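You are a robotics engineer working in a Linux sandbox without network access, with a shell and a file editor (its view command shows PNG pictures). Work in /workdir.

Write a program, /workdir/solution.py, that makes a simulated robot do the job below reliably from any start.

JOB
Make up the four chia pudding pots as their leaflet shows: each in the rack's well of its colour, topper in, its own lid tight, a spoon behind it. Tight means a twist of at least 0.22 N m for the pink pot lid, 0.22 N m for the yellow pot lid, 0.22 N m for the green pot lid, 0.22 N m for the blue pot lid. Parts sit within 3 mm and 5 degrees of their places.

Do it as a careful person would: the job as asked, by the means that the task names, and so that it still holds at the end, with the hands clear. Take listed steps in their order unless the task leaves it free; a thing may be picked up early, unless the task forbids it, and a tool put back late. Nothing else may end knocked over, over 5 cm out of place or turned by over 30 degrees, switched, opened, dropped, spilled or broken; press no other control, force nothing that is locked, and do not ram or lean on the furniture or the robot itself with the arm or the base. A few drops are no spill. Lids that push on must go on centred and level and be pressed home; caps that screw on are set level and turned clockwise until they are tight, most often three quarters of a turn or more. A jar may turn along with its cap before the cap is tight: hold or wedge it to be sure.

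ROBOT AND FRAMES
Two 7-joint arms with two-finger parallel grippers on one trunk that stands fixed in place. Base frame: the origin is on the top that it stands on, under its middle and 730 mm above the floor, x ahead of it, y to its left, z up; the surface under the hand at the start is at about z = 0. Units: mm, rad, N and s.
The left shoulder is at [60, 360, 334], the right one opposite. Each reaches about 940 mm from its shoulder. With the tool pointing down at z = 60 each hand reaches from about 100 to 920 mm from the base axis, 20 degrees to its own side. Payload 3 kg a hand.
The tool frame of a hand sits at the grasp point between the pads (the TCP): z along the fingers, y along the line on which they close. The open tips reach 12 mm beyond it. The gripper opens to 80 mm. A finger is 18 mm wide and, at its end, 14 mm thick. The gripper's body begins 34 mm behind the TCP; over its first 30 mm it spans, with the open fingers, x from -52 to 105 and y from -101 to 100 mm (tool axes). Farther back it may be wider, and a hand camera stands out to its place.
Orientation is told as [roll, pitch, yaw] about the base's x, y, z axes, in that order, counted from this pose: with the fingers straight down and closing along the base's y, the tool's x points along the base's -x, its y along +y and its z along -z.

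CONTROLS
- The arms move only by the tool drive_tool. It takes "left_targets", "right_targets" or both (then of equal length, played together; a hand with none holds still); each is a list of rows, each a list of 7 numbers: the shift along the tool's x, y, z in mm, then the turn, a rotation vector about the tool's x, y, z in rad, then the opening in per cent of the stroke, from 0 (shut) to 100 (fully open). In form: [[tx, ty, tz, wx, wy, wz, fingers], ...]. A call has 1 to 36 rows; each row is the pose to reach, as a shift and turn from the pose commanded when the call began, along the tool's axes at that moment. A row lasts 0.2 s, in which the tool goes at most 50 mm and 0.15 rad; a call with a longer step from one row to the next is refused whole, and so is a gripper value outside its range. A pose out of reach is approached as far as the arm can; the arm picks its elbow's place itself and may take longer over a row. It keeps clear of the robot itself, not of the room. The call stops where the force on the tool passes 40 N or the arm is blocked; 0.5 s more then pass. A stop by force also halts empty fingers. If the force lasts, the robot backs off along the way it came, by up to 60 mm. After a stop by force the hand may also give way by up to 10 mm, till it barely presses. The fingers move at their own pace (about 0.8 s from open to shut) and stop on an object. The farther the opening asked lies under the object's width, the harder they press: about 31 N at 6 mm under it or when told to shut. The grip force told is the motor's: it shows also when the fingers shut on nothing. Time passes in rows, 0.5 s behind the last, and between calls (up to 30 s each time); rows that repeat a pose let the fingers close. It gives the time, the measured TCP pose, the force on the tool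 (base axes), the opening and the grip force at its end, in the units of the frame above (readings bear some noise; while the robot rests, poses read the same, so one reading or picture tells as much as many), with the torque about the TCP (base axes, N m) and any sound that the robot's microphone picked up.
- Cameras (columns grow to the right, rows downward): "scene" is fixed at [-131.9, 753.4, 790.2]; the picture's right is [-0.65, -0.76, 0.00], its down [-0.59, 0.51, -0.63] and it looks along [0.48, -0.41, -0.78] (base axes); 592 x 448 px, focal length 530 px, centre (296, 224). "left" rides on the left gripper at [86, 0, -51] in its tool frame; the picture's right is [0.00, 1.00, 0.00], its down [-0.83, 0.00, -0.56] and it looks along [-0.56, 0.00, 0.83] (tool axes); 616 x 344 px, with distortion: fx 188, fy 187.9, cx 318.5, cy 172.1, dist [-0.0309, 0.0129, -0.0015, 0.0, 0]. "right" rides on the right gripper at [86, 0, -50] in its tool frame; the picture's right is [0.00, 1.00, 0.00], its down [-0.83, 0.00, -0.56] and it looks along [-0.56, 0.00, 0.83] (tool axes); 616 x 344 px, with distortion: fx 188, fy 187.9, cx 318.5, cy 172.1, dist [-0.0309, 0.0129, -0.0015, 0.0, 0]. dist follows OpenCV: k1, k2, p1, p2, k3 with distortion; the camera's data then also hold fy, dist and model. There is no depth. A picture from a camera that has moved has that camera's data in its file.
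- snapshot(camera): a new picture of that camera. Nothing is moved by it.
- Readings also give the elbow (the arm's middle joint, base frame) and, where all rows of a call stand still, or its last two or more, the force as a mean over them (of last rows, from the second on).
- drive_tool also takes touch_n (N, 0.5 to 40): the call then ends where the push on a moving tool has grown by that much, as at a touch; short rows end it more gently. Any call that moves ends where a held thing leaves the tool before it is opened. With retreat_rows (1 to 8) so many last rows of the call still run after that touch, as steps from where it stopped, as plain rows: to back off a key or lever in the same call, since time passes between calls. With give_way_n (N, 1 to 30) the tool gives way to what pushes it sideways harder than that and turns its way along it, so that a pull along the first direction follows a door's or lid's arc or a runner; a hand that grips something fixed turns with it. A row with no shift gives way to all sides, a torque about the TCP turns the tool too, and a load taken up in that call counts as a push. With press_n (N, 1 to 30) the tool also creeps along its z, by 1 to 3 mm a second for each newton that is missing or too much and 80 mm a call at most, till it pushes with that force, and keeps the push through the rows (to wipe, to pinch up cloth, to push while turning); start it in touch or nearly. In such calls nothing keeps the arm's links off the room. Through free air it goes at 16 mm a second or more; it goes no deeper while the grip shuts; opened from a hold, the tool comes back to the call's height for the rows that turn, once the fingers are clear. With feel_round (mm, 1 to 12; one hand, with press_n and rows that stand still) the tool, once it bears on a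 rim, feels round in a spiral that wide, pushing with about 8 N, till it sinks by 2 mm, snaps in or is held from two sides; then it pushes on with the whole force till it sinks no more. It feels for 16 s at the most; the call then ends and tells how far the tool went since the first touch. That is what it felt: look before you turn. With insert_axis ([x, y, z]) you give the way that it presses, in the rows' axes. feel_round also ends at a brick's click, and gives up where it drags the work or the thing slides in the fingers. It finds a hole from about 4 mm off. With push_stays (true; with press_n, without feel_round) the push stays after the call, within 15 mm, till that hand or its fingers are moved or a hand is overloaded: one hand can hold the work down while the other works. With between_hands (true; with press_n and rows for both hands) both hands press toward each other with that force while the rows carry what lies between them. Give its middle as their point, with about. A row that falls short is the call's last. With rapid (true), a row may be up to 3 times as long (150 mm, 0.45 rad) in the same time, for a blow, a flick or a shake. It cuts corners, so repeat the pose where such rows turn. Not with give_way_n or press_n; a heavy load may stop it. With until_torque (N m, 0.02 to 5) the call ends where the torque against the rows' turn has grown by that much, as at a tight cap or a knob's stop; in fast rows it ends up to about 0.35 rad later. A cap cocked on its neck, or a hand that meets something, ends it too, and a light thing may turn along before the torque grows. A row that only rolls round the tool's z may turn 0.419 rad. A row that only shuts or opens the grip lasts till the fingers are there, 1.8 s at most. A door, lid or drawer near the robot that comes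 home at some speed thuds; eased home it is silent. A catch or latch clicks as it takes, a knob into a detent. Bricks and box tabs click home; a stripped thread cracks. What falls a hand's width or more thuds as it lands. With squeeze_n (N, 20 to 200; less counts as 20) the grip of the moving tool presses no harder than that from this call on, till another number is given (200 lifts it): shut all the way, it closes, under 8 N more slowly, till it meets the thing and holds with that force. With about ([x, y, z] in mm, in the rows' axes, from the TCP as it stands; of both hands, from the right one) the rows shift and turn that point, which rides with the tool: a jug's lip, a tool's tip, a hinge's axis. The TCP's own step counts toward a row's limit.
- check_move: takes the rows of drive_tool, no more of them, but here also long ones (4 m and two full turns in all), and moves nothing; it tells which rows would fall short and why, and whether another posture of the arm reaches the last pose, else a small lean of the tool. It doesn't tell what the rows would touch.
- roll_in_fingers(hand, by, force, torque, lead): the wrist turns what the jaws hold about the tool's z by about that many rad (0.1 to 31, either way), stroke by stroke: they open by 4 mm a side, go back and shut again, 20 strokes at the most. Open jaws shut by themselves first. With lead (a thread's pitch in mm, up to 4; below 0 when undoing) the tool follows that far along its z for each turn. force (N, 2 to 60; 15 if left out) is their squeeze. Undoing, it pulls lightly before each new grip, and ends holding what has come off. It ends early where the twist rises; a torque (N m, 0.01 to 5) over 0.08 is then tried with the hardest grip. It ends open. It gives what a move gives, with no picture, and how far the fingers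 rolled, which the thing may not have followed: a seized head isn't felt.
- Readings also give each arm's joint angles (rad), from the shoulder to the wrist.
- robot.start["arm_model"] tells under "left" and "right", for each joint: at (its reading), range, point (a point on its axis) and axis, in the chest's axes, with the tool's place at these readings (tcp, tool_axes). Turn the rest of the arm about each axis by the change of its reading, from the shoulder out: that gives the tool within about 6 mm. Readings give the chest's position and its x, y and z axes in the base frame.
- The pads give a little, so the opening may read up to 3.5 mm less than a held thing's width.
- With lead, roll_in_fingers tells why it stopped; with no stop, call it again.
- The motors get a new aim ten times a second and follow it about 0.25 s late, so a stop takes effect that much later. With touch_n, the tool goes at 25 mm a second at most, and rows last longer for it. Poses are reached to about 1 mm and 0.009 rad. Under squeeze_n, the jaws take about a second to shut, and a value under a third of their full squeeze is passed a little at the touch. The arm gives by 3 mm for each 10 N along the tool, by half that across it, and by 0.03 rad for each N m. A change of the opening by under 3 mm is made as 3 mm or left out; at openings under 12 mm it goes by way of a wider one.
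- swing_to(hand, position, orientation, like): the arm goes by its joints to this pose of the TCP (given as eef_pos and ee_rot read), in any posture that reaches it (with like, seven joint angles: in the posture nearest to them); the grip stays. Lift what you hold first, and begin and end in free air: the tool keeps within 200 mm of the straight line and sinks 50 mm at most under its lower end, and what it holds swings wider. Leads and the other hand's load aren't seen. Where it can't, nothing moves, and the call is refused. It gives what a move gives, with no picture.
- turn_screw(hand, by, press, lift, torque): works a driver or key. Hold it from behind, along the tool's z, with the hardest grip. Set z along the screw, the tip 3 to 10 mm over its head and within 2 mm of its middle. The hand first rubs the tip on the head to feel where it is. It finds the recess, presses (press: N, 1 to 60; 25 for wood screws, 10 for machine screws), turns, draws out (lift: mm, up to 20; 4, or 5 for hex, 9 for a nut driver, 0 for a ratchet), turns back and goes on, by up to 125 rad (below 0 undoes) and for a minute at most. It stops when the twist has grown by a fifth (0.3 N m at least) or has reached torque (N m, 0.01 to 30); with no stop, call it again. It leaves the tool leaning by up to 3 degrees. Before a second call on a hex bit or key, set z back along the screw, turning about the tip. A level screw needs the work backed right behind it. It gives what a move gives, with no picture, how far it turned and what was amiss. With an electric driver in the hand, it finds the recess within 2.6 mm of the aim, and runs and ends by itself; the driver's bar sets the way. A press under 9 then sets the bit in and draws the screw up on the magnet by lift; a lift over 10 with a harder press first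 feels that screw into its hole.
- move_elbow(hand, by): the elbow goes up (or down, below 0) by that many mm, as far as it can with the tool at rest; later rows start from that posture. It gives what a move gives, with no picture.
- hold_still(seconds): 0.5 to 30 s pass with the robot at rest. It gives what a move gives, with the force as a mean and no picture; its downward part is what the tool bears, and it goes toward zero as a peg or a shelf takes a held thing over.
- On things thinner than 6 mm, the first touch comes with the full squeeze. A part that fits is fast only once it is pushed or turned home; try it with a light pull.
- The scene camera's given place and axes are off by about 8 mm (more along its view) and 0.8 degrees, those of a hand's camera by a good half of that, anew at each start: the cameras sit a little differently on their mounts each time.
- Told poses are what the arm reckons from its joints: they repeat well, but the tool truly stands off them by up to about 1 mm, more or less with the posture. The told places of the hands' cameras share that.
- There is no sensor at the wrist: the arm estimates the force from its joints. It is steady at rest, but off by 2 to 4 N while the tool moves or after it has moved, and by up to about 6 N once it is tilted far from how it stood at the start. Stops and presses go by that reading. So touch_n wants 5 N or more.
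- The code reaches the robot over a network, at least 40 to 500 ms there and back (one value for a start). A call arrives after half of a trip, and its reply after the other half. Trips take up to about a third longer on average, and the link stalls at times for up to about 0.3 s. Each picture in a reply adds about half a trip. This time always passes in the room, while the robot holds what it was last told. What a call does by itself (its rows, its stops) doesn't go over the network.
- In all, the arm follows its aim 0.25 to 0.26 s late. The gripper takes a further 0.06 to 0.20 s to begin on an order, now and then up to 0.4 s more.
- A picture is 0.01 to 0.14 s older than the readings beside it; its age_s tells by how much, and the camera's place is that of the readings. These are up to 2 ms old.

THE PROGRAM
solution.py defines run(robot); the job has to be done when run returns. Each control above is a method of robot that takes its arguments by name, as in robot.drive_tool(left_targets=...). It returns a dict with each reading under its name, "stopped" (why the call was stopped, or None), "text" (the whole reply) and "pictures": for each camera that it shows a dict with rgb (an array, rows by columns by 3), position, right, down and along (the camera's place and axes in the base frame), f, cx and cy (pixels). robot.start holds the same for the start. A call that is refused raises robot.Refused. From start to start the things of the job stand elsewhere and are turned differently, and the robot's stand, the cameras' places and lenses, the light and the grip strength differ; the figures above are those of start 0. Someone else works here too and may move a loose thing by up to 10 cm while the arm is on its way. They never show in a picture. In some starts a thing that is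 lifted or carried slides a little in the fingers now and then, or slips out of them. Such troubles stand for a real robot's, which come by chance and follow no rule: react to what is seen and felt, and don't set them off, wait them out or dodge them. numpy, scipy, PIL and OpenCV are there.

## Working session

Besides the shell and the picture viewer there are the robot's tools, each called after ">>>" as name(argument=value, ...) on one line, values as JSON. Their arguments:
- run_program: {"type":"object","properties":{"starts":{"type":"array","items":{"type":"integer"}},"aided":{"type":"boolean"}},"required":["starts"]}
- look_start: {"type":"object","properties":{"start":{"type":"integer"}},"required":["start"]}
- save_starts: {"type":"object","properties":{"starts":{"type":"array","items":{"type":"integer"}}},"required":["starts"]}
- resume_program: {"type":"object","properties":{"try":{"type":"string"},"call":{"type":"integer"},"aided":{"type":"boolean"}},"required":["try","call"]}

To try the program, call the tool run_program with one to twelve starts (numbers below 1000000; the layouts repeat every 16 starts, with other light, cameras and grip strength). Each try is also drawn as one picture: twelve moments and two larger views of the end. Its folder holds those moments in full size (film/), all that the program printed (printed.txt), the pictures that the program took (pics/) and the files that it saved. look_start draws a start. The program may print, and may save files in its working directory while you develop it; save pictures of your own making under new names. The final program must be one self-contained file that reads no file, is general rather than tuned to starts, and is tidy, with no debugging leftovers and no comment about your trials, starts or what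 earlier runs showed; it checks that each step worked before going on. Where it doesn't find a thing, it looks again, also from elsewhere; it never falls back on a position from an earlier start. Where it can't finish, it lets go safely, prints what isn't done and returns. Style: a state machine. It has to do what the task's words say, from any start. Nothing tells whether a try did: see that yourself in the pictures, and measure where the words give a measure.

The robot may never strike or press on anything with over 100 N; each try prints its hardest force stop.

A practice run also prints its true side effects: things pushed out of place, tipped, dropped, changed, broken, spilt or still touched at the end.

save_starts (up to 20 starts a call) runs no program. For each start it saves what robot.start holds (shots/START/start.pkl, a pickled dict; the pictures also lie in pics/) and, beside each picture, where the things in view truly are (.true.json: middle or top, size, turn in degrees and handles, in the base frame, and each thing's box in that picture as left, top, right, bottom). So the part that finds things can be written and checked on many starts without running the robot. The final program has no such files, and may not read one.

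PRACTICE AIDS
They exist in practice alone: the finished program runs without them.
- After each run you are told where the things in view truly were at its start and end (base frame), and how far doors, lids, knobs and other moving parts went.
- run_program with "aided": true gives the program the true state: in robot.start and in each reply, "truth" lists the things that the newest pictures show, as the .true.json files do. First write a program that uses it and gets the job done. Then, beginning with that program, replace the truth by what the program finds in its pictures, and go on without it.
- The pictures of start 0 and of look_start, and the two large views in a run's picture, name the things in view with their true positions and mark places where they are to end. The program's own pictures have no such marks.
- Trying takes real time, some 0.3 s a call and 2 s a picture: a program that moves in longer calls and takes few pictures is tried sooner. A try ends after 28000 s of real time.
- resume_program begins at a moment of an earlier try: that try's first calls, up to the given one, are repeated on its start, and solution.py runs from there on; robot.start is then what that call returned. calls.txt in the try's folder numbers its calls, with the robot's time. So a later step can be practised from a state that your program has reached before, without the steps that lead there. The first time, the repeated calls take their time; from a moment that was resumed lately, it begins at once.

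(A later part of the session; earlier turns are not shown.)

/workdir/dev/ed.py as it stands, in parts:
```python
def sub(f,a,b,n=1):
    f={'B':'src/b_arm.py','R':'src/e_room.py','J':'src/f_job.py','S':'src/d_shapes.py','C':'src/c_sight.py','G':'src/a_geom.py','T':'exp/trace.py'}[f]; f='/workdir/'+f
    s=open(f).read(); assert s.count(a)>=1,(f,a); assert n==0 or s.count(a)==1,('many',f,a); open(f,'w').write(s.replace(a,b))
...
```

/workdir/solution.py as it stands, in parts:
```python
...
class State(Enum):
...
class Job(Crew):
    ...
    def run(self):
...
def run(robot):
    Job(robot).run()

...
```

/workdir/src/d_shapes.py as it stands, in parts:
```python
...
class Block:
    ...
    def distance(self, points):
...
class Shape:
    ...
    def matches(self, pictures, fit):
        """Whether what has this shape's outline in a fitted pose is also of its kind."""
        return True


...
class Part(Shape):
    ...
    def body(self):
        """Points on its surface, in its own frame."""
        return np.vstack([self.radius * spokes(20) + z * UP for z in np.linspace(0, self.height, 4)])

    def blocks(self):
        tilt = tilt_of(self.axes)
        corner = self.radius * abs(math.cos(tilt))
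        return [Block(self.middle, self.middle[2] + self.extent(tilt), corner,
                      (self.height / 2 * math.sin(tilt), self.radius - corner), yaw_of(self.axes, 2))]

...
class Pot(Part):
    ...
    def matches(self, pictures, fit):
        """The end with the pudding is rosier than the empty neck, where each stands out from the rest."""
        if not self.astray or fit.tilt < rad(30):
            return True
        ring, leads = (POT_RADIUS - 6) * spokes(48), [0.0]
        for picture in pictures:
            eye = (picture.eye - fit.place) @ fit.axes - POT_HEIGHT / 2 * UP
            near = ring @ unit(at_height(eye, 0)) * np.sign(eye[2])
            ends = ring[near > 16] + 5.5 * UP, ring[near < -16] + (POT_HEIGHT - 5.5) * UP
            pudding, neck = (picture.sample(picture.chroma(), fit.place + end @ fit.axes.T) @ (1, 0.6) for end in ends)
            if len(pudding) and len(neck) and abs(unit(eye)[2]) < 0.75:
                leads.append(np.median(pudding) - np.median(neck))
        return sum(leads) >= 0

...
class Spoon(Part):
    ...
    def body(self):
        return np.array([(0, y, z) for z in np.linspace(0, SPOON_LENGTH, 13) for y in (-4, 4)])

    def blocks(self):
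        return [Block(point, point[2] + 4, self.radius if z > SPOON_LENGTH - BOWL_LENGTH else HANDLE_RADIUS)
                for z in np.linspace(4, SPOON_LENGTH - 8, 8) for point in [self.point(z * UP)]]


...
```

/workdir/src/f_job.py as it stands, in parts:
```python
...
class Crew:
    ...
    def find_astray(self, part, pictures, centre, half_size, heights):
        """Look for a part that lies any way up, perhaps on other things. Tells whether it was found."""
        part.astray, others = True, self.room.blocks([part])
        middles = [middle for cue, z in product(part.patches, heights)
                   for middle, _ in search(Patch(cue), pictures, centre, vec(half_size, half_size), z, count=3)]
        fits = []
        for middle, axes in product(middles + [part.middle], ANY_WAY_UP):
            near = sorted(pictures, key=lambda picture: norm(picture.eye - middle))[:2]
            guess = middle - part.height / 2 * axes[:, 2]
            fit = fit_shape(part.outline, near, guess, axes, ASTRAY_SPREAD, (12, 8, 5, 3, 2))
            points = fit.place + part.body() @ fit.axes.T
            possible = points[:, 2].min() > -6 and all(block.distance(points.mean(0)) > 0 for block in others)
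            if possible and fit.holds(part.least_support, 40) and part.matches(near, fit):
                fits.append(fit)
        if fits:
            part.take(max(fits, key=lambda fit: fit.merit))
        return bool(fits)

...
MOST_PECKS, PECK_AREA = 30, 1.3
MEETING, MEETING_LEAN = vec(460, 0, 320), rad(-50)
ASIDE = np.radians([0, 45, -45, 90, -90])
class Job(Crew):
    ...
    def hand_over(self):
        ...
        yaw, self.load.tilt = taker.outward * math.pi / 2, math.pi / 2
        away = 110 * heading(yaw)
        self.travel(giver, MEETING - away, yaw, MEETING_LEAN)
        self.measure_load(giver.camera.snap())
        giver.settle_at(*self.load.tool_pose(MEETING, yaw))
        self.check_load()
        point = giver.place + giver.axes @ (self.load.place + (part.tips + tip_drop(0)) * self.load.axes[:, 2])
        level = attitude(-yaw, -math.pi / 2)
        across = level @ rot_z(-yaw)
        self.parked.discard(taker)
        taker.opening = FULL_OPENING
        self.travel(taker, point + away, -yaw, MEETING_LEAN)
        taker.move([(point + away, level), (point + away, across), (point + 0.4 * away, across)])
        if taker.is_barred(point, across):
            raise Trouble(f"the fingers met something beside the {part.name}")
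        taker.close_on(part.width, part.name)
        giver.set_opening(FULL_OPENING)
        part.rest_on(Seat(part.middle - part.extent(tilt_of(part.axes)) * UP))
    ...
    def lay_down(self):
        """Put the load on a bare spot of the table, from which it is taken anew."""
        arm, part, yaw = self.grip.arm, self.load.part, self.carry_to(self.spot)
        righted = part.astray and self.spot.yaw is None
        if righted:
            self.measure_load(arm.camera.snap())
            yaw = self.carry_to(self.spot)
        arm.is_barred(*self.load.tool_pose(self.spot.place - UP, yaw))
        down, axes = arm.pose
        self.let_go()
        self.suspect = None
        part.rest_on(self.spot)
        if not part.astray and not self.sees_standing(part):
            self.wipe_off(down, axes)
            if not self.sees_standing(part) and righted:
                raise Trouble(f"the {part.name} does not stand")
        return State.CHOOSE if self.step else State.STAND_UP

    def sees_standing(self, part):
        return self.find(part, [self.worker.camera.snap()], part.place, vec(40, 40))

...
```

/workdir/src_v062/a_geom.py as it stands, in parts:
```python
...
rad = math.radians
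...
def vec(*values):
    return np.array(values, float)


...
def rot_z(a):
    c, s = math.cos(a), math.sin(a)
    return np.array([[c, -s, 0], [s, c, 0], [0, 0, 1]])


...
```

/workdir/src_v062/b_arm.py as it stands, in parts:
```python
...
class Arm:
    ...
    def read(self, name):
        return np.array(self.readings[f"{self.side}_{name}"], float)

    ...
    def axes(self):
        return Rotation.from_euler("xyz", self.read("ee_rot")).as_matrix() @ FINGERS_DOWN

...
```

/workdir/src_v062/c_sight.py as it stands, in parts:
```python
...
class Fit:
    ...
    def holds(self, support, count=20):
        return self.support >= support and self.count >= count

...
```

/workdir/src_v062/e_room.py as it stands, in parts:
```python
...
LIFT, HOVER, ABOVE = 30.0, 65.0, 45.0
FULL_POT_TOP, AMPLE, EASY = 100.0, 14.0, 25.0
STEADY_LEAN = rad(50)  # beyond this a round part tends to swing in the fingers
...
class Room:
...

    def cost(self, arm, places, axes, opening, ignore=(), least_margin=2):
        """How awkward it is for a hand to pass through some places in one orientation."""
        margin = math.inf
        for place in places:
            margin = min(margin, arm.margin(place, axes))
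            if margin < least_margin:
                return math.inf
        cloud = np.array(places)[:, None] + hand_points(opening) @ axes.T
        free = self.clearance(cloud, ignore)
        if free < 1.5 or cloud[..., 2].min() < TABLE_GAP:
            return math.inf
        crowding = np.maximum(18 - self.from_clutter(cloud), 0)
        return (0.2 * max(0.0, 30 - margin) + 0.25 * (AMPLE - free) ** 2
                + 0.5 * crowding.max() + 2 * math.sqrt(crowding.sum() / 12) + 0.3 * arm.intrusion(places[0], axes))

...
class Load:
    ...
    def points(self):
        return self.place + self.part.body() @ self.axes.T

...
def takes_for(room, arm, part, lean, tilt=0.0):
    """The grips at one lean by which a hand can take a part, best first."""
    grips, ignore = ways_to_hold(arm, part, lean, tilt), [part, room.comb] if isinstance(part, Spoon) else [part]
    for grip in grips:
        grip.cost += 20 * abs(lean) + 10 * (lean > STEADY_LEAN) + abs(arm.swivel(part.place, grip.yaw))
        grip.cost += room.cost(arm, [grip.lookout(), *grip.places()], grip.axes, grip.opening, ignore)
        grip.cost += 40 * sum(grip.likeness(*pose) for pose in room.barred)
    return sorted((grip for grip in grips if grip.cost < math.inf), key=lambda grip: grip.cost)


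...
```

```bash
cd /workdir; cat sl.sh lg.sh tr.sh res.sh build.sh; cat exp/trace.py | head -120; cat exp/inj.py
```

```text
#!/bin/bash
# sl.sh rundir : the log of the stray handling
grep -v "check\|fit \|move_elbow\| pic " $1/log.txt | awk '/^#/ && !/STOP|SOUND/ {next} {print}' | sed 's/STOP stopped in row \([0-9]*\) ([a-z]* hand): the \([a-z]*\) .*/STOP \2/' | awk '/^== /{f=($2~/stand_up|hand_over|lay_down|release|set_down|look_round/)} f||/^!!|^DROP/' | grep -v "^== \(stand_up\|look_round\|release\)" | cut -c1-${W:-150}
#!/bin/bash
# lg.sh rundir [from-pattern]
d=${1:-$(ls -d /workdir/runs/* | tail -1)}
sed -n "/${2:-^STATE}/,\$p" $d/log.txt | grep -v "check\|fit near\| pic \|move_elbow" | awk '/^#/ && !/touch|press|STOP|SOUND/ {next} {print}' | sed 's/STOP stopped in row \([0-9]*\) ([a-z]* hand): the \([a-z]*\) .*/STOP \2/' | cut -c1-${W:-140}
#!/bin/bash
# tr.sh rundir [before] : the log lines that lead to each trouble
grep -v "check\|fit near\|move_elbow" $1/log.txt | awk '/^#/ && !/touch|press|STOP|SOUND| pic / {next} {print}' | sed 's/STOP stopped in row \([0-9]*\) ([a-z]* hand): the \([a-z]*\) .*/STOP \2/' | grep -B${2:-7} "^!!" | cut -c1-${W:-135}
#!/bin/bash
# res.sh rundir call [experiment files]
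cd /workdir; python3 -c "
import pickle; S=pickle.load(open('$1/states.pkl','rb')); open('exp/blob.py','w').write('BLOBCALL=$2\nBLOB=%r\n'%S[$2])"; shift; shift; ./build.sh exp/trace.py exp/blob.py "$@"
#!/bin/bash
# build.sh [experiment files]
cd /workdir; cat src/*.py "$@" > solution.py; python3 -c "import ast;ast.parse(open('/workdir/solution.py').read())"

# ---- development only ----
import pickle, time, traceback
np.set_printoptions(precision=1, suppress=True)
SAVED=[]; LOG=open('log.txt','w'); NCALL=[0]; JOB=[None]
def log(*a): print(*a,file=LOG,flush=True)
class Spy:
    def __init__(s,r): s.r=r; s.start=r.start; s.Refused=r.Refused
    def __getattr__(s,n):
        def f(**k):
            NCALL[0]+=1
            out=getattr(s.r,n)(**k)
            if n=='snapshot':
                a=JOB[0].arms[k['camera']]
                SAVED.append(dict(tag=str(JOB[0].step.text if JOB[0].step else 'survey'),side=a.side,pic=out['pictures'][a.side],place=a.place,axes=a.axes,width=a.width,truth=out.get('truth'),error=a.camera.error.copy(),cast=a.camera.cast.copy(),call=NCALL[0]))
                log('#%d pic %d'%(NCALL[0],len(SAVED)-1))
            elif n=='check_move':
                if 'short' in out['text']: log('#%d check'%NCALL[0],out['text'][:250])
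            elif n in('move_elbow','swing_to'):
                log('#%d %s t%.0f'%(NCALL[0],n,out['clock']),out[k['hand']+'_joint angles'],out[k['hand']+'_elbow'],out['stopped'])
            else:
                side='left' if 'left_targets' in k or k.get('hand')=='left' else 'right'; rows=k.get(side+'_targets',[])
                g=lambda x:np.array(out[side+'_'+x],float); ax=Rotation.from_euler('xyz',g('ee_rot')).as_matrix()@FINGERS_DOWN
                o=''.join(' %s=%s'%(x,k[x]) for x in k if 'targets' not in x and x!='insert_axis')
                log('#%d %s%d t%.0f'%(NCALL[0],side[0],len(rows),out['clock']),g('eef_pos'),np.degrees(yaw_and_lean(ax)),'F',g('ft_force'),'Mz %.2f w%.1f'%(g('moment')[2],g('grip_width'))+o,*([g('joint angles')] if abs(ax[2,2])<.4 else []),*(['STOP',out['stopped'][:200]] if out['stopped'] else []),*(['SOUND',out[x]] for x in out if 'sound' in x or 'heard' in x))
                if 'feel_round' in k: log('    ',[ (x,out[x]) for x in out if 'feel' in x or 'felt' in x])
            return out
        return f
_pr=print
def print(*a,**k):
    _pr(*a,**k)
    if 'file' not in k: log('!!',*a)
_fit=fit_shape; FITS=[]
def fit_shape(outline,pictures,place,axes,*a,**k):
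    f=_fit(outline,pictures,place,axes,*a,**k)
    n=getattr(getattr(outline,'__self__',None),'name','near')
    if len(a) and a[0] is ASTRAY_SPREAD: return f
    if len(pictures)<=2 or f.support>.35: log('   fit',n,f.place,'d',f.place-place,'tilt %.1f sup %.2f n %d'%(math.degrees(f.tilt),f.support,f.count))
    if len(pictures)==1: FITS.append((len(SAVED)-1,n,f.place,f.axes,f.support))
    return f
def _wrap(cls,name,show=None):
    old=getattr(cls,name)
    def new(self,*a,**k):
        if not show: log('==',name,self.step.text if self.step else '')
        r=old(self,*a,**k)
        if show: log('  ',name,show(self,r))
        return r
    setattr(cls,name,new)
for n in ('look_round','stand_up','hand_over','make_room','lay_down','fetch','insert','tighten','turn','check','release','set_down','inspect','finish'): _wrap(Job,n)
_wrap(Job,'approach',lambda s,r:'%s %s %s cost %.0f yaw %.0f lean %.0f hold %s+%.0f tilt %.0f'%((g:=s.grip).arm.side,g.part.name,g.part.place,g.cost,math.degrees(g.yaw),math.degrees(g.lean),g.hold,g.raised,math.degrees(g.tilt)) if r else 'NONE')
_wrap(Job,'find_astray',lambda s,r:'%s %s'%(r,[(p.name,p.middle,round(math.degrees(tilt_of(p.axes))),round(math.degrees(yaw_of(p.axes,2)))) for p in s.room.kit if p.astray]))
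_wrap(Job,'measure_load',lambda s,r:'%s lean %.1f'%(s.load.place,math.degrees(s.load.lean)))
_wrap(Job,'hover_for',lambda s,w:'%s lean %.0f %.0f -> %.0f'%(w.arm.side,*np.degrees([w.lean,w.first,w.last])))
_wrap(Job,'look_at',lambda s,f:'None' if f is None else '%s tilt %.1f sup %.2f'%(f.place,math.degrees(f.tilt),f.support))
_wrap(Job,'short_of',lambda s,r:'%.1f'%r)
_wrap(Job,'look_past_load',lambda s,r:'%s'%s.room.rack.place)
_wrap(Job,'aim',lambda s,r:'%s'%r[0])
import io,zlib,base64,enum
STATES={}
class Pk(pickle.Pickler):
    def persistent_id(s,o):
        if isinstance(o,Spy): return 'ROBOT'
        if isinstance(o,State): return 'State.'+o.name
        if isinstance(o,type) and globals().get(o.__name__) is o and o.__module__==Job.__module__: return o.__name__
        if o is JOB[0].refused: return 'REFUSED'
    def reducer_override(s,o):
        if type(o).__module__==Job.__module__ and not isinstance(o,(type,State)): return object.__new__,(type(o),),o.__dict__
        return NotImplemented
def freeze(job):
    for a in job.arms.values(): a.readings={k:v for k,v in a.readings.items() if k not in('pictures','truth','text')}
    c=job.room.clutter; job.room.clutter=np.clip(c,-100,100).round().astype(np.int8)
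    b=io.BytesIO(); Pk(b).dump(job); job.room.clutter=c; STATES[NCALL[0]]=base64.b85encode(zlib.compress(b.getvalue())).decode()
_choose=Job.choose
def _ch(self):
    freeze(self); log('STATE',NCALL[0]); return _choose(self)
Job.choose=_ch
def regrid(c):
    if c.shape!=VOXEL_COUNTS: c=np.concatenate([c[:,:1].repeat(10,1),c],1)
    return c.astype(float)
def thaw(blob,spy):
    class Un(pickle.Unpickler):
        def persistent_load(s,i): return spy if i=='ROBOT' else spy.Refused if i=='REFUSED' else eval(i)
    job=Un(io.BytesIO(zlib.decompress(base64.b85decode(blob)))).load(); job.room.clutter=regrid(job.room.clutter)
    job.__dict__.setdefault('mishap',job.room.rack.place)
    for p in job.room.kit+job.room.parts+job.room.comb.spoons:
        p.__dict__.setdefault('astray',False); p.__dict__.setdefault('patches',type(p)(p.name,p.kind).patches if not isinstance(p,Spoon) else [])
    lr=Job.look_round
    def once(self): Job.look_round=lr; return State.CHOOSE
    Job.look_round=once
    return job
def run(robot):
    if 'BLOB' in globals(): NCALL[0]=BLOBCALL; JOB[0]=job=thaw(BLOB,Spy(robot))
    else: JOB[0]=job=Job(Spy(robot))
    try: (globals().get('experiment') or Job.run)(job)
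    except Exception: log(traceback.format_exc()); print(traceback.format_exc()[-600:])
    finally:
        pickle.dump(STATES,open('states.pkl','wb')); pickle.dump(SAVED,open('saved.pkl','wb')); pickle.dump(FITS,open('fits.pkl','wb'))
        pickle.dump(dict(rack=(job.room.rack.place,job.room.rack.axes),clutter=job.room.clutter.astype(np.float16),cams={s:(a.camera.error,a.camera.cast) for s,a in job.arms.items()}),open('world.pkl','wb'))
KINDS=(Pot,Topper,Lid)
def experiment(job):
    rng=np.random.default_rng(int(abs(job.arms['left'].place[0]*1000+job.arms['right'].robot.start['pictures']['scene']['position'][0]*777)))
    colour=COLOURS[rng.integers(4)]; log('COLOUR',colour)
    for s in job.steps:
        if s.colour!=colour or s.stage>2 or s.state is State.TIGHTEN: s.tries=MOST_TRIES
    done=set(); aim=Job.aim
    Job.make_room=lambda self: State.CHOOSE
    Job.inspect=lambda self: State.FINISH
    def new(self,doubt):
        part=self.load.part; arm=self.grip.arm
        if type(part) in KINDS and type(part) not in done:
            done.add(type(part))
            way=self.way_to_seat(arm,self.load,self.room.seat_for(part,self.step.colour))[1]
            k=rng.integers(1,max(2,int(len(way)*.8))); arm.move(way[:k+1])
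            yaw,lean=yaw_and_lean(arm.axes); p=at_height(arm.place,max(arm.place[2],170))
            for d in rng.permutation([-.9,-.7,.7,.9]):
                a=attitude(yaw,lean+d)
                if self.room.cost(arm,[p],a,80,[part])<30: arm.move_to(p,a); break
            log('DROP',part.name,arm.place,round(math.degrees(d)))
            arm.set_opening(80); arm.stay(5); arm.set_opening(0); arm.move_to(arm.place,attitude(yaw,lean))
            self.check_load()
        return aim(self,doubt)
    Job.aim=new
    job.run()
    log('RESULT',[(s.text,s.done) for s in job.steps if s.colour==colour and s.stage<3 and s.state is State.FETCH])
```

```bash
cd /workdir; grep -H "approach" runs/0[456]*/log.txt | grep -v "hold None" | grep -v " spoon " | grep -v NONE | awk '{for(i=1;i<=NF;i++) if($i=="cost") c=$(i+1); if(c>45) print}' | sed 's/log.txt: *approach//' | cut -c1-130 | tail -40; echo; grep -H "approach" runs/0[56]*/log.txt | grep "hold None" | awk '{for(i=1;i<=NF;i++) if($i=="cost") c=$(i+1); if(c>60) print}' | sed 's/log.txt: *approach//' | cut -c1-130 | tail -20
```

```text
runs/047_start1031/ left [362.1 194.4  19.5] cost 174 yaw -3 lean 36
runs/047_start1031/ right [359.  147.3  19.5] cost 221 yaw -3 lean 36
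runs/047_start1031/ right [357.7 103.6  19.5] cost 226 yaw -3 lean 36
runs/047_start1031/ right [355.3  57.4  19.5] cost 196 yaw -3 lean 36
runs/052_start1028/ left blue lid [548.9 644.9   0. ] cost 55 yaw 310 lean 8
runs/052_start1032/ left yellow pot [499.6 389.4   0. ] cost 57 yaw 180 lean 32
runs/053_start1044/ left blue lid [548.2 645.2   0. ] cost 57 yaw 310 lean 8
runs/053_start1048/ left yellow pot [499.9 389.2   0. ] cost 61 yaw 190 lean 24
runs/053_start1048/ left yellow pot [509.5 418.1   0. ] cost 48 yaw 110 lean 24
runs/053_start1050/ left green lid [615.4  67.6   0. ] cost 47 yaw 200 lean 48
runs/054_start1060/ left blue lid [547.5 645.8   0. ] cost 51 yaw 100 lean 8
runs/054_start1064/ left yellow pot [499.3 389.    0. ] cost 56 yaw 180 lean 32
runs/056_start1002/ left pink lid [118.  634.1   0. ] cost 107 yaw 20 lean 55
runs/056_start1003/ right pink pot [ 398.5 -269.1    0. ] cost 49 yaw 80 lean 48
runs/056_start1003/ right pink lid [178.8 258.8   0. ] cost 56 yaw 0 lean 32
runs/057_start1007/ left yellow lid [ 185.7 -145.2    0. ] cost 100 yaw 350 lean 48
runs/059_start1057/ right green pot [339.7 106.5  29.7] cost 59 yaw -175 lean 40 hold 60.0+0 tilt 0
runs/059_start1057/ left green pot [339.8 106.2  29.8] cost 83 yaw 5 lean 0 hold 60.0+0 tilt 0
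runs/059_start1057/ right green pot [339.2 106.1  29.6] cost 109 yaw 175 lean 48 hold 60.0+0 tilt 0
runs/059_start1057/ left green pot [339.4 106.5  30. ] cost 124 yaw 5 lean 0 hold 60.0+0 tilt 0
runs/059_start1057/ left green pot [339.5 106.3  29.9] cost 151 yaw -165 lean 40 hold 60.0+0 tilt 0
runs/059_start1057/ left green pot [339.4 106.6  30.1] cost 167 yaw -6 lean 0 hold 60.0+0 tilt 0
runs/059_start1057/ right green pot [339.8 106.3  29.9] cost 174 yaw 175 lean 55 hold 60.0+0 tilt 0
runs/061_start1057/ right green pot [339.4 106.5  30.2] cost 58 yaw -175 lean 40 hold 60.0+0 tilt 0
runs/062_start1066/ right blue lid [ 253.  -567.1   30.3] cost 66 yaw 21 lean 32 hold 20.0+0 tilt 28
runs/062_start1066/ right blue lid [ 252.8 -567.    30.7] cost 99 yaw 21 lean 24 hold 25.0+0 tilt 28
runs/062_start1066/ right blue lid [ 252.8 -566.9   30.5] cost 130 yaw 21 lean 55 hold 20.0+0 tilt 28
runs/062_start1066/ right blue lid [ 252.9 -567.    30.5] cost 82 yaw 201 lean 55 hold 20.0+0 tilt -90
runs/062_start1066/ right blue lid [ 252.8 -567.    30.8] cost 152 yaw 371 lean 24 hold 25.0+0 tilt 28
runs/062_start1066/ right blue lid [ 252.8 -566.9   30.5] cost 113 yaw 31 lean -35 hold 20.0+8 tilt 90
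runs/062_start1066/ right blue lid [ 252.8 -567.1   30.9] cost 182 yaw 31 lean 55 hold 20.0+0 tilt 28
runs/066_start1002/ left green pot [380.1 606.6  26.4] cost 58 yaw 197 lean -12 hold 39.0+8 tilt -10
runs/066_start1002/ left strawberry topper [561.8 440.3  33.8] cost 292 yaw 349 lean 32 hold 0.5+0 tilt 0
runs/066_start1002/ left strawberry topper [690.1 251.   88.9] cost 192 yaw 12 lean -35 hold 20.0+0 tilt 90
runs/066_start1002/ left strawberry topper [627.8 201.1  77.2] cost 282 yaw 347 lean 32 hold 5.5+0 tilt 0
runs/066_start1002/ right strawberry topper [620.  203.9  53.7] cost 93 yaw 187 lean 48 hold 20.0+0 tilt -28
runs/066_start1002/ left strawberry topper [617.8 209.1  54.8] cost 126 yaw -1 lean -12 hold 20.0+0 tilt 28
runs/066_start1002/ right strawberry topper [623.7 202.3  54.1] cost 149 yaw 177 lean 48 hold 25.0+0 tilt -28
runs/066_start1002/ left green lid [402.6 276.1  45. ] cost 46 yaw 359 lean 32 hold 2.5+0 tilt 0
runs/066_start1004/ left pink lid [219.4 401.8  29.5] cost 49 yaw 65 lean 55 hold 20.0+0 tilt -90
```

```bash
cd /workdir; cat dev/ed.py; cat > /tmp/e1.py <<'EOF'
exec(open('/workdir/dev/ed.py').read())
sub(S,'''        if not self.astray or fit.tilt < rad(30):
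            return True
        ring,''','''        if not self.astray or abs(fit.tilt - math.pi / 2) > rad(30):
            return fit.tilt < math.pi / 2
        ring,''')
sub(J,'''            points = fit.place + part.body() @ fit.axes.T
            possible = points[:, 2].min() > -6 and all(block.distance(points.mean(0)) > 0 for block in others)
            if possible and fit.holds(part.least_support, 40) and part.matches(near, fit):
''','''            lies = self.room.bears(fit.place + part.body() @ fit.axes.T, part)
            if lies and fit.holds(part.least_support, 40) and part.matches(near, fit):
''')
sub(J,'''        part.astray, others = True, self.room.blocks([part])
''','''        part.astray = True
''')
sub(R,'''    def cost(self, arm, places''','''    def bears(self, points, part):
        """Whether a part with these points on its surface rests on the table or on a known thing, and in none."""
        others, lowest = self.blocks([part]), points[:, 2].min()
        rests = lowest < 8 or any(block.distance(points).min() < 6 for block in others)
        return rests and lowest > -6 and all(block.distance(points.mean(0)) > 0 for block in others)

    def cost(self, arm, places''')
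sub(R,'''    return sorted((grip for grip in grips if grip.cost < math.inf), key=lambda grip: grip.cost)
''','''    most = TOO_AWKWARD if part.astray else math.inf
    return sorted((grip for grip in grips if grip.cost < most), key=lambda grip: grip.cost)
''')
sub(R,"FULL_POT_TOP, AMPLE, EASY = 100.0, 14.0, 25.0","FULL_POT_TOP, AMPLE, EASY, TOO_AWKWARD = 100.0, 14.0, 25.0, 150.0")
sub(J,"        if not part.astray and not self.sees_standing(part):","        if not part.astray and not isinstance(part, Pot) and not self.sees_standing(part):")
sub(J,"        across = level @ rot_z(-yaw)\n","        across = level @ rot_z(-taker.outward * MEETING_ROLL)\n")
sub(J,"MEETING, MEETING_LEAN = vec(460, 0, 320), rad(-50)","MEETING, MEETING_LEAN, MEETING_ROLL = vec(460, 0, 320), rad(-50), rad(83)")
EOF
python3 /tmp/e1.py; grep -n "STATE\|== hand_over\|== lay_down" runs/062_start1066/log.txt | head -30
```

```text
def sub(f,a,b,n=1):
    f={'B':'src/b_arm.py','R':'src/e_room.py','J':'src/f_job.py','S':'src/d_shapes.py','C':'src/c_sight.py','G':'src/a_geom.py','T':'exp/trace.py'}[f]; f='/workdir/'+f
    s=open(f).read(); assert s.count(a)>=1,(f,a); assert n==0 or s.count(a)==1,('many',f,a); open(f,'w').write(s.replace(a,b))
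def between(f,a,b,new):
    """replace from the start of a up to (not including) b"""
    f={'B':'src/b_arm.py','R':'src/e_room.py','J':'src/f_job.py','S':'src/d_shapes.py','C':'src/c_sight.py','G':'src/a_geom.py','T':'exp/trace.py'}[f]; f='/workdir/'+f
    s=open(f).read(); assert s.count(a)==1,(f,a,s.count(a)); i=s.index(a); j=s.index(b,i+1) if b else len(s); open(f,'w').write(s[:i]+new+s[j:])
G,B,C,S,R,J,T='GBCSRJT'
82:STATE 62
114:STATE 82
171:STATE 127
205:STATE 148
275:STATE 180
311:STATE 204
345:STATE 226
377:STATE 245
409:STATE 264
441:STATE 283
476:STATE 302
525:STATE 345
563:STATE 367
618:STATE 416
655:STATE 437
708:STATE 484
792:== hand_over 
814:== lay_down 
831:STATE 583
883:STATE 631
1313:STATE 1038
1355:STATE 1074
1399:STATE 1112
1440:STATE 1135
1453:STATE 1144
1491:STATE 1163
1506:STATE 1174
1544:STATE 1193
1559:STATE 1204
```

```bash
cd /workdir; cat > /tmp/e1.py <<'EOF'
exec(open('/workdir/dev/ed.py').read())
sub(J,"        if not part.astray and not isinstance(part, Pot) and not self.sees_standing(part):","        if not part.astray and not self.sees_standing(part) and not isinstance(part, Pot):")
EOF
python3 /tmp/e1.py; cat exp/n2.py; sed -n 708,835p runs/062_start1066/log.txt | grep -v "fit \|check" | cut -c1-150 | awk '/^#/ && !/STOP|SOUND/ {next} {print}' | head -60; ./res.sh runs/062_start1066 484 exp/n2.py
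```

```text
_ch2=Job.choose; NCH=[0]
def _stop(self):
    NCH[0]+=1
    if NCH[0]>2: return State.END
    return _ch2(self)
Job.choose=_stop
STATE 484
== fetch blue lid on
   approach left blue lid [468.6 659.6   0. ] cost 14 yaw 290 lean 8 hold None+0 tilt 0
#493 l4 t1029 [471.1 651.3 113.1] [-70.2   8. ] F [1.  1.5 0.5] Mz -0.08 w40.1 STOP stopped in row 4 (left hand): the held thing left the tool; the co
!! blue lid on: the left arm was stopped on its way (stopped in row 4 (left hand): the held thing left the tool; the commanded pose is now the measure
== release blue lid on
   look_at None
== look_round blue lid on
   find_astray True [('blue lid', array([393.3, 642.2,  11.9]), 172, 18)]
== stand_up blue lid on
   find_astray True [('blue lid', array([393.4, 642.9,  11.3]), 173, 1)]
   approach left blue lid [391.7 642.8  24.9] cost 1 yaw 1 lean 0 hold 7.5+0 tilt 0
== hand_over 
   measure_load [-2.   0.5 -9.4] lean -88.2
== lay_down 
#579 r8 t1224 [210.7  91.   19.3] [69.9  0.1] F [0.  1.6 1. ] Mz 0.14 w58.1 touch_n=7.0 STOP stopped in row 8 (right hand): the force on the tool chan
== stand_up 
== make_room 
STATE 583
== fetch blue lid on
#586 r8 t1240 [ 219.5 -636.2  399.6] [-60.2  -0.2] F [-1.2  0.2  0.1] Mz -0.02 w70.0 ['SOUND', 'thud']
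```

>>> resume_program(try="062_start1066", call=484)

```text
start 1066: the program ran to its end; ended at 1136 s after 65 calls; force stops 0; side effects: none; picture: runs/069_start1066/film.png
truly, at the start (base frame, mm): white pot rack middle [323.0, 350.0, 20.0], turned -90.0 degrees; pink pudding pot middle [345.0, 40.0, 39.0], turned -95.0 degrees; strawberry topper middle [141.0, 47.0, 13.0], turned 139.0 degrees; bamboo spoon middle [468.0, 425.0, 20.0], turned 86.0 degrees; yellow pudding pot middle [500.0, 568.0, 39.0], turned -99.0 degrees; granola topper middle [174.0, 485.0, 13.0], turned -77.0 degrees; bamboo spoon middle [465.0, 379.0, 20.0], turned 86.0 degrees; green pudding pot middle [365.0, 651.0, 39.0], turned -70.0 degrees; strawberry topper middle [232.0, 578.0, 13.0], turned -88.0 degrees; bamboo spoon middle [463.0, 334.0, 20.0], turned 86.0 degrees; blue pudding pot middle [462.0, 134.0, 39.0], turned -60.0 degrees; granola topper middle [361.0, 118.0, 13.0], turned -88.0 degrees; bamboo spoon middle [460.0, 288.0, 20.0], turned 86.0 degrees; pink pot lid middle [117.0, 635.0, 14.0], turned -112.0 degrees; yellow pot lid middle [127.0, 205.0, 14.0], turned -118.0 degrees; green pot lid middle [554.0, 29.0, 14.0], turned -93.0 degrees
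truly, at the end (base frame, mm): white pot rack middle [326.0, 350.0, 20.0], turned -90.0 degrees; pink pudding pot middle [311.0, 480.0, 45.0], turned -73.0 degrees; strawberry topper middle [312.0, 308.0, 84.0], turned 78.0 degrees; bamboo spoon middle [468.0, 425.0, 20.0], turned 86.0 degrees; yellow pudding pot middle [312.0, 394.0, 45.0], turned 50.0 degrees; granola topper middle [312.0, 222.0, 84.0], turned 75.0 degrees; bamboo spoon middle [465.0, 379.0, 20.0], turned 86.0 degrees; green pudding pot middle [312.0, 308.0, 45.0], turned 130.0 degrees; strawberry topper middle [311.0, 480.0, 84.0], turned 164.0 degrees; bamboo spoon middle [463.0, 334.0, 20.0], turned 86.0 degrees; blue pudding pot middle [311.0, 222.0, 45.0], turned 50.0 degrees; granola topper middle [312.0, 394.0, 84.0], turned -89.0 degrees; bamboo spoon middle [460.0, 288.0, 20.0], turned 86.0 degrees; pink pot lid middle [311.0, 480.0, 86.0], turned 39.0 degrees; yellow pot lid middle [312.0, 394.0, 86.0], turned 103.0 degrees; green pot lid middle [312.0, 308.0, 86.0], turned -180.0 degrees
```

```bash
cd /workdir; ./lg.sh runs/069_start1066 | grep -v "^#" | head -30
```

```text
STATE 484
== fetch blue lid on
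   approach left blue lid [468.6 659.6   0. ] cost 14 yaw 290 lean 8 hold None+0 tilt 0
   fit blue lid [468.4 660.1   0. ] d [-0.3  0.5  0. ] tilt 0.0 sup 0.85 n 126
   fit blue lid [467.9 661.   27.5] d [-0.4  0.9  0. ] tilt 180.0 sup 0.60 n 59
== insert blue lid on
   fit blue lid [312.4 223.  128.7] d [  0.9  -0.1 -11.5] tilt 1.7 sup 0.47 n 58
   fit blue lid [312.8 222.9 127.7] d [ 1.3 -0.2 -7.5] tilt 1.0 sup 0.69 n 87
   fit blue lid [312.9 222.9 127.6] d [ 1.4 -0.2 -2.6] tilt 1.1 sup 0.69 n 87
   fit blue lid [312.9 222.9 127.6] d [ 1.4 -0.3  2.4] tilt 1.1 sup 0.69 n 87
   measure_load [-5.2  0.3 30.8] lean 9.3
   fit rack [326.4 351.2  -0.1] d [ 0.9 -0.9 -0.1] tilt 0.0 sup 0.81 n 225
   aim [311.6 222.   76.4]
   short_of 0.9
   fit blue lid [311.2 222.2  77.3] d [-0.2 -0.   0.3] tilt 0.2 sup 0.95 n 141
   look_at [311.2 222.2  77.3] tilt 0.2 sup 0.95
STATE 501
== tighten blue lid tight
   hover_for left lean 16 49 -> -106
   fit blue lid [310.6 221.9  77.2] d [-0.8 -0.3  0.2] tilt 0.4 sup 0.91 n 135
   look_at [310.6 221.9  77.2] tilt 0.4 sup 0.91
   fit blue lid [311.5 222.6  71.9] d [ 0.9  0.8 -0.1] tilt 0.6 sup 0.84 n 124
   look_at [311.5 222.6  71.9] tilt 0.6 sup 0.84
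```

```bash
cd /workdir; cat exp/fall.py; sed -n 715,740p runs/062_start1066/log.txt | cut -c1-120 | grep -v "fit "
```

```text
def experiment(job):
    # survey, stand up, then stop at the first CHOOSE after the part is in
    Job.look_round=LR
    ch=Job.choose; n=[0]
    def choose(self):
        n[0]+=1
        return State.END if n[0]>NCH else ch(self)
    Job.choose=choose
    for s in job.steps: s.tries=0
    job.surveys=0
    job.run()
LR=Job.look_round; NCH=1
#489 l2 t1019 [471.9 651.3 113.7] [-69.9   8. ] F [1.3 2.3 1.2] Mz -0.03 w80.1
#490 l16 t1023 [468.5 660.4  49. ] [-69.8   8.1] F [0.9 1.9 0.8] Mz 0.05 w80.1 touch_n=9
#491 l8 t1025 [468.9 659.2  19.4] [-70.2   8. ] F [0.8 0.9 0.2] Mz 0.01 w80.1 touch_n=7.0
#492 l2 t1027 [468.9 659.3  19.3] [-70.2   8. ] F [0.9 0.8 0.3] Mz 0.02 w58.5
#493 l4 t1029 [471.1 651.3 113.1] [-70.2   8. ] F [1.  1.5 0.5] Mz -0.08 w40.1 STOP stopped in row 4 (left hand): the he
!! blue lid on: the left arm was stopped on its way (stopped in row 4 (left hand): the held thing left the tool; the com
== release blue lid on
#494 l2 t1030 [471.  651.2 113. ] [-70.2   8. ] F [1.  1.6 0.8] Mz -0.07 w51.7
#495 l3 t1032 [471.1 651.3 158.6] [-70.2   8. ] F [0.  1.1 0. ] Mz -0.10 w51.7
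== check blue lid on
#497 l22 t1038 [410.4 283.6 208.5] [-139.8   -0.2] F [0.5 1.4 0.4] Mz -0.03 w79.6
#498 pic 59
#500 l17 t1043 [410.8 162.8 208. ] [139.8   0.1] F [0.6 1.2 0. ] Mz -0.12 w79.6
#501 pic 60
   look_at None
== look_round blue lid on
#503 l36 t1054 [287.3 601.  377.8] [18.3 -0.1] F [ 0.7  1.4 -0.7] Mz -0.15 w79.6
#504 l8 t1056 [220.7 637.5 400.4] [59.6  0. ] F [1.5 0.9 0.3] Mz -0.15 w79.6
#506 r20 t1062 [ 390.9 -190.1  339.5] [-0.1 34.2] F [1.5 0.7 1.1] Mz 0.24 w64.9
#507 move_elbow t1063 [-0.244, -0.215, 0.569, 2.22, 0.272, 1.686, 0.23] [71.0, -316.8, 658.1] None
#508 pic 61
#510 r11 t1066 [389.5  70.  339.9] [ 0.  33.8] F [0.5 1.4 0.5] Mz 0.20 w64.9
```

```bash
cd /workdir; cat > exp/e50.py <<'EOF'
LR=Job.look_round
def experiment(job):
    Job.look_round=LR
    for arm in job.arms.values(): arm.readings=arm.robot.start; arm.opening=arm.width
    job.worker=job.arms['left']; job.mishap=job.worker.place; job.parked={job.arms['right']}
    ch=Job.choose; n=[0]
    def choose(self):
        n[0]+=1
        return State.END if n[0]>2 else ch(self)
    Job.choose=choose
    job.run()
EOF
./res.sh runs/062_start1066 484 exp/e50.py; sed -i 's/^BLOBCALL=484/BLOBCALL=495/' solution.py
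```

```text
(no output)
```

>>> resume_program(try="062_start1066", call=495)

```text
start 1066: the program ran to its end; ended at 1206 s after 90 calls; force stops 0; side effects: none; picture: runs/070_start1066/film.png
truly, at the start (base frame, mm): white pot rack middle [323.0, 350.0, 20.0], turned -90.0 degrees; pink pudding pot middle [345.0, 40.0, 39.0], turned -95.0 degrees; strawberry topper middle [141.0, 47.0, 13.0], turned 139.0 degrees; bamboo spoon middle [468.0, 425.0, 20.0], turned 86.0 degrees; yellow pudding pot middle [500.0, 568.0, 39.0], turned -99.0 degrees; granola topper middle [174.0, 485.0, 13.0], turned -77.0 degrees; bamboo spoon middle [465.0, 379.0, 20.0], turned 86.0 degrees; green pudding pot middle [365.0, 651.0, 39.0], turned -70.0 degrees; strawberry topper middle [232.0, 578.0, 13.0], turned -88.0 degrees; bamboo spoon middle [463.0, 334.0, 20.0], turned 86.0 degrees; blue pudding pot middle [462.0, 134.0, 39.0], turned -60.0 degrees; granola topper middle [361.0, 118.0, 13.0], turned -88.0 degrees; bamboo spoon middle [460.0, 288.0, 20.0], turned 86.0 degrees; pink pot lid middle [117.0, 635.0, 14.0], turned -112.0 degrees; yellow pot lid middle [127.0, 205.0, 14.0], turned -118.0 degrees; green pot lid middle [554.0, 29.0, 14.0], turned -93.0 degrees
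truly, at the end (base frame, mm): white pot rack middle [327.0, 350.0, 20.0], turned -90.0 degrees; pink pudding pot middle [311.0, 480.0, 45.0], turned -73.0 degrees; strawberry topper middle [312.0, 308.0, 84.0], turned 78.0 degrees; bamboo spoon middle [468.0, 425.0, 20.0], turned 86.0 degrees; yellow pudding pot middle [312.0, 394.0, 45.0], turned 50.0 degrees; granola topper middle [312.0, 222.0, 84.0], turned 85.0 degrees; bamboo spoon middle [465.0, 379.0, 20.0], turned 86.0 degrees; green pudding pot middle [312.0, 308.0, 45.0], turned 130.0 degrees; strawberry topper middle [311.0, 480.0, 84.0], turned 164.0 degrees; bamboo spoon middle [463.0, 334.0, 20.0], turned 86.0 degrees; blue pudding pot middle [312.0, 222.0, 45.0], turned 59.0 degrees; granola topper middle [312.0, 394.0, 84.0], turned -89.0 degrees; bamboo spoon middle [460.0, 288.0, 20.0], turned 86.0 degrees; pink pot lid middle [311.0, 480.0, 86.0], turned 39.0 degrees; yellow pot lid middle [312.0, 394.0, 86.0], turned 103.0 degrees; green pot lid middle [312.0, 308.0, 86.0], turned -180.0 degrees
```

```bash
cd /workdir; ./lg.sh runs/070_start1066 "==" | grep -v "^#\|fit " | head -40; ./build.sh exp/trace.py; cp -r src src_v071
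```

```text
== look_round green lid tight
== stand_up green lid tight
== make_room 
STATE 515
== fetch blue lid on
   approach left blue lid [476.1 649.4   0. ] cost 14 yaw 290 lean 8 hold None+0 tilt 0
== insert blue lid on
   measure_load [-3.6  0.5 18.6] lean 8.0
   aim [311.9 222.1  76.2]
   short_of 0.9
   look_at [311.3 222.3  77.3] tilt 0.4 sup 0.91
STATE 535
== tighten blue lid tight
   hover_for left lean 16 49 -> -106
   look_at [311.1 221.6  77.4] tilt 0.3 sup 0.93
   look_at [311.7 222.1  72.3] tilt 0.3 sup 0.90
```

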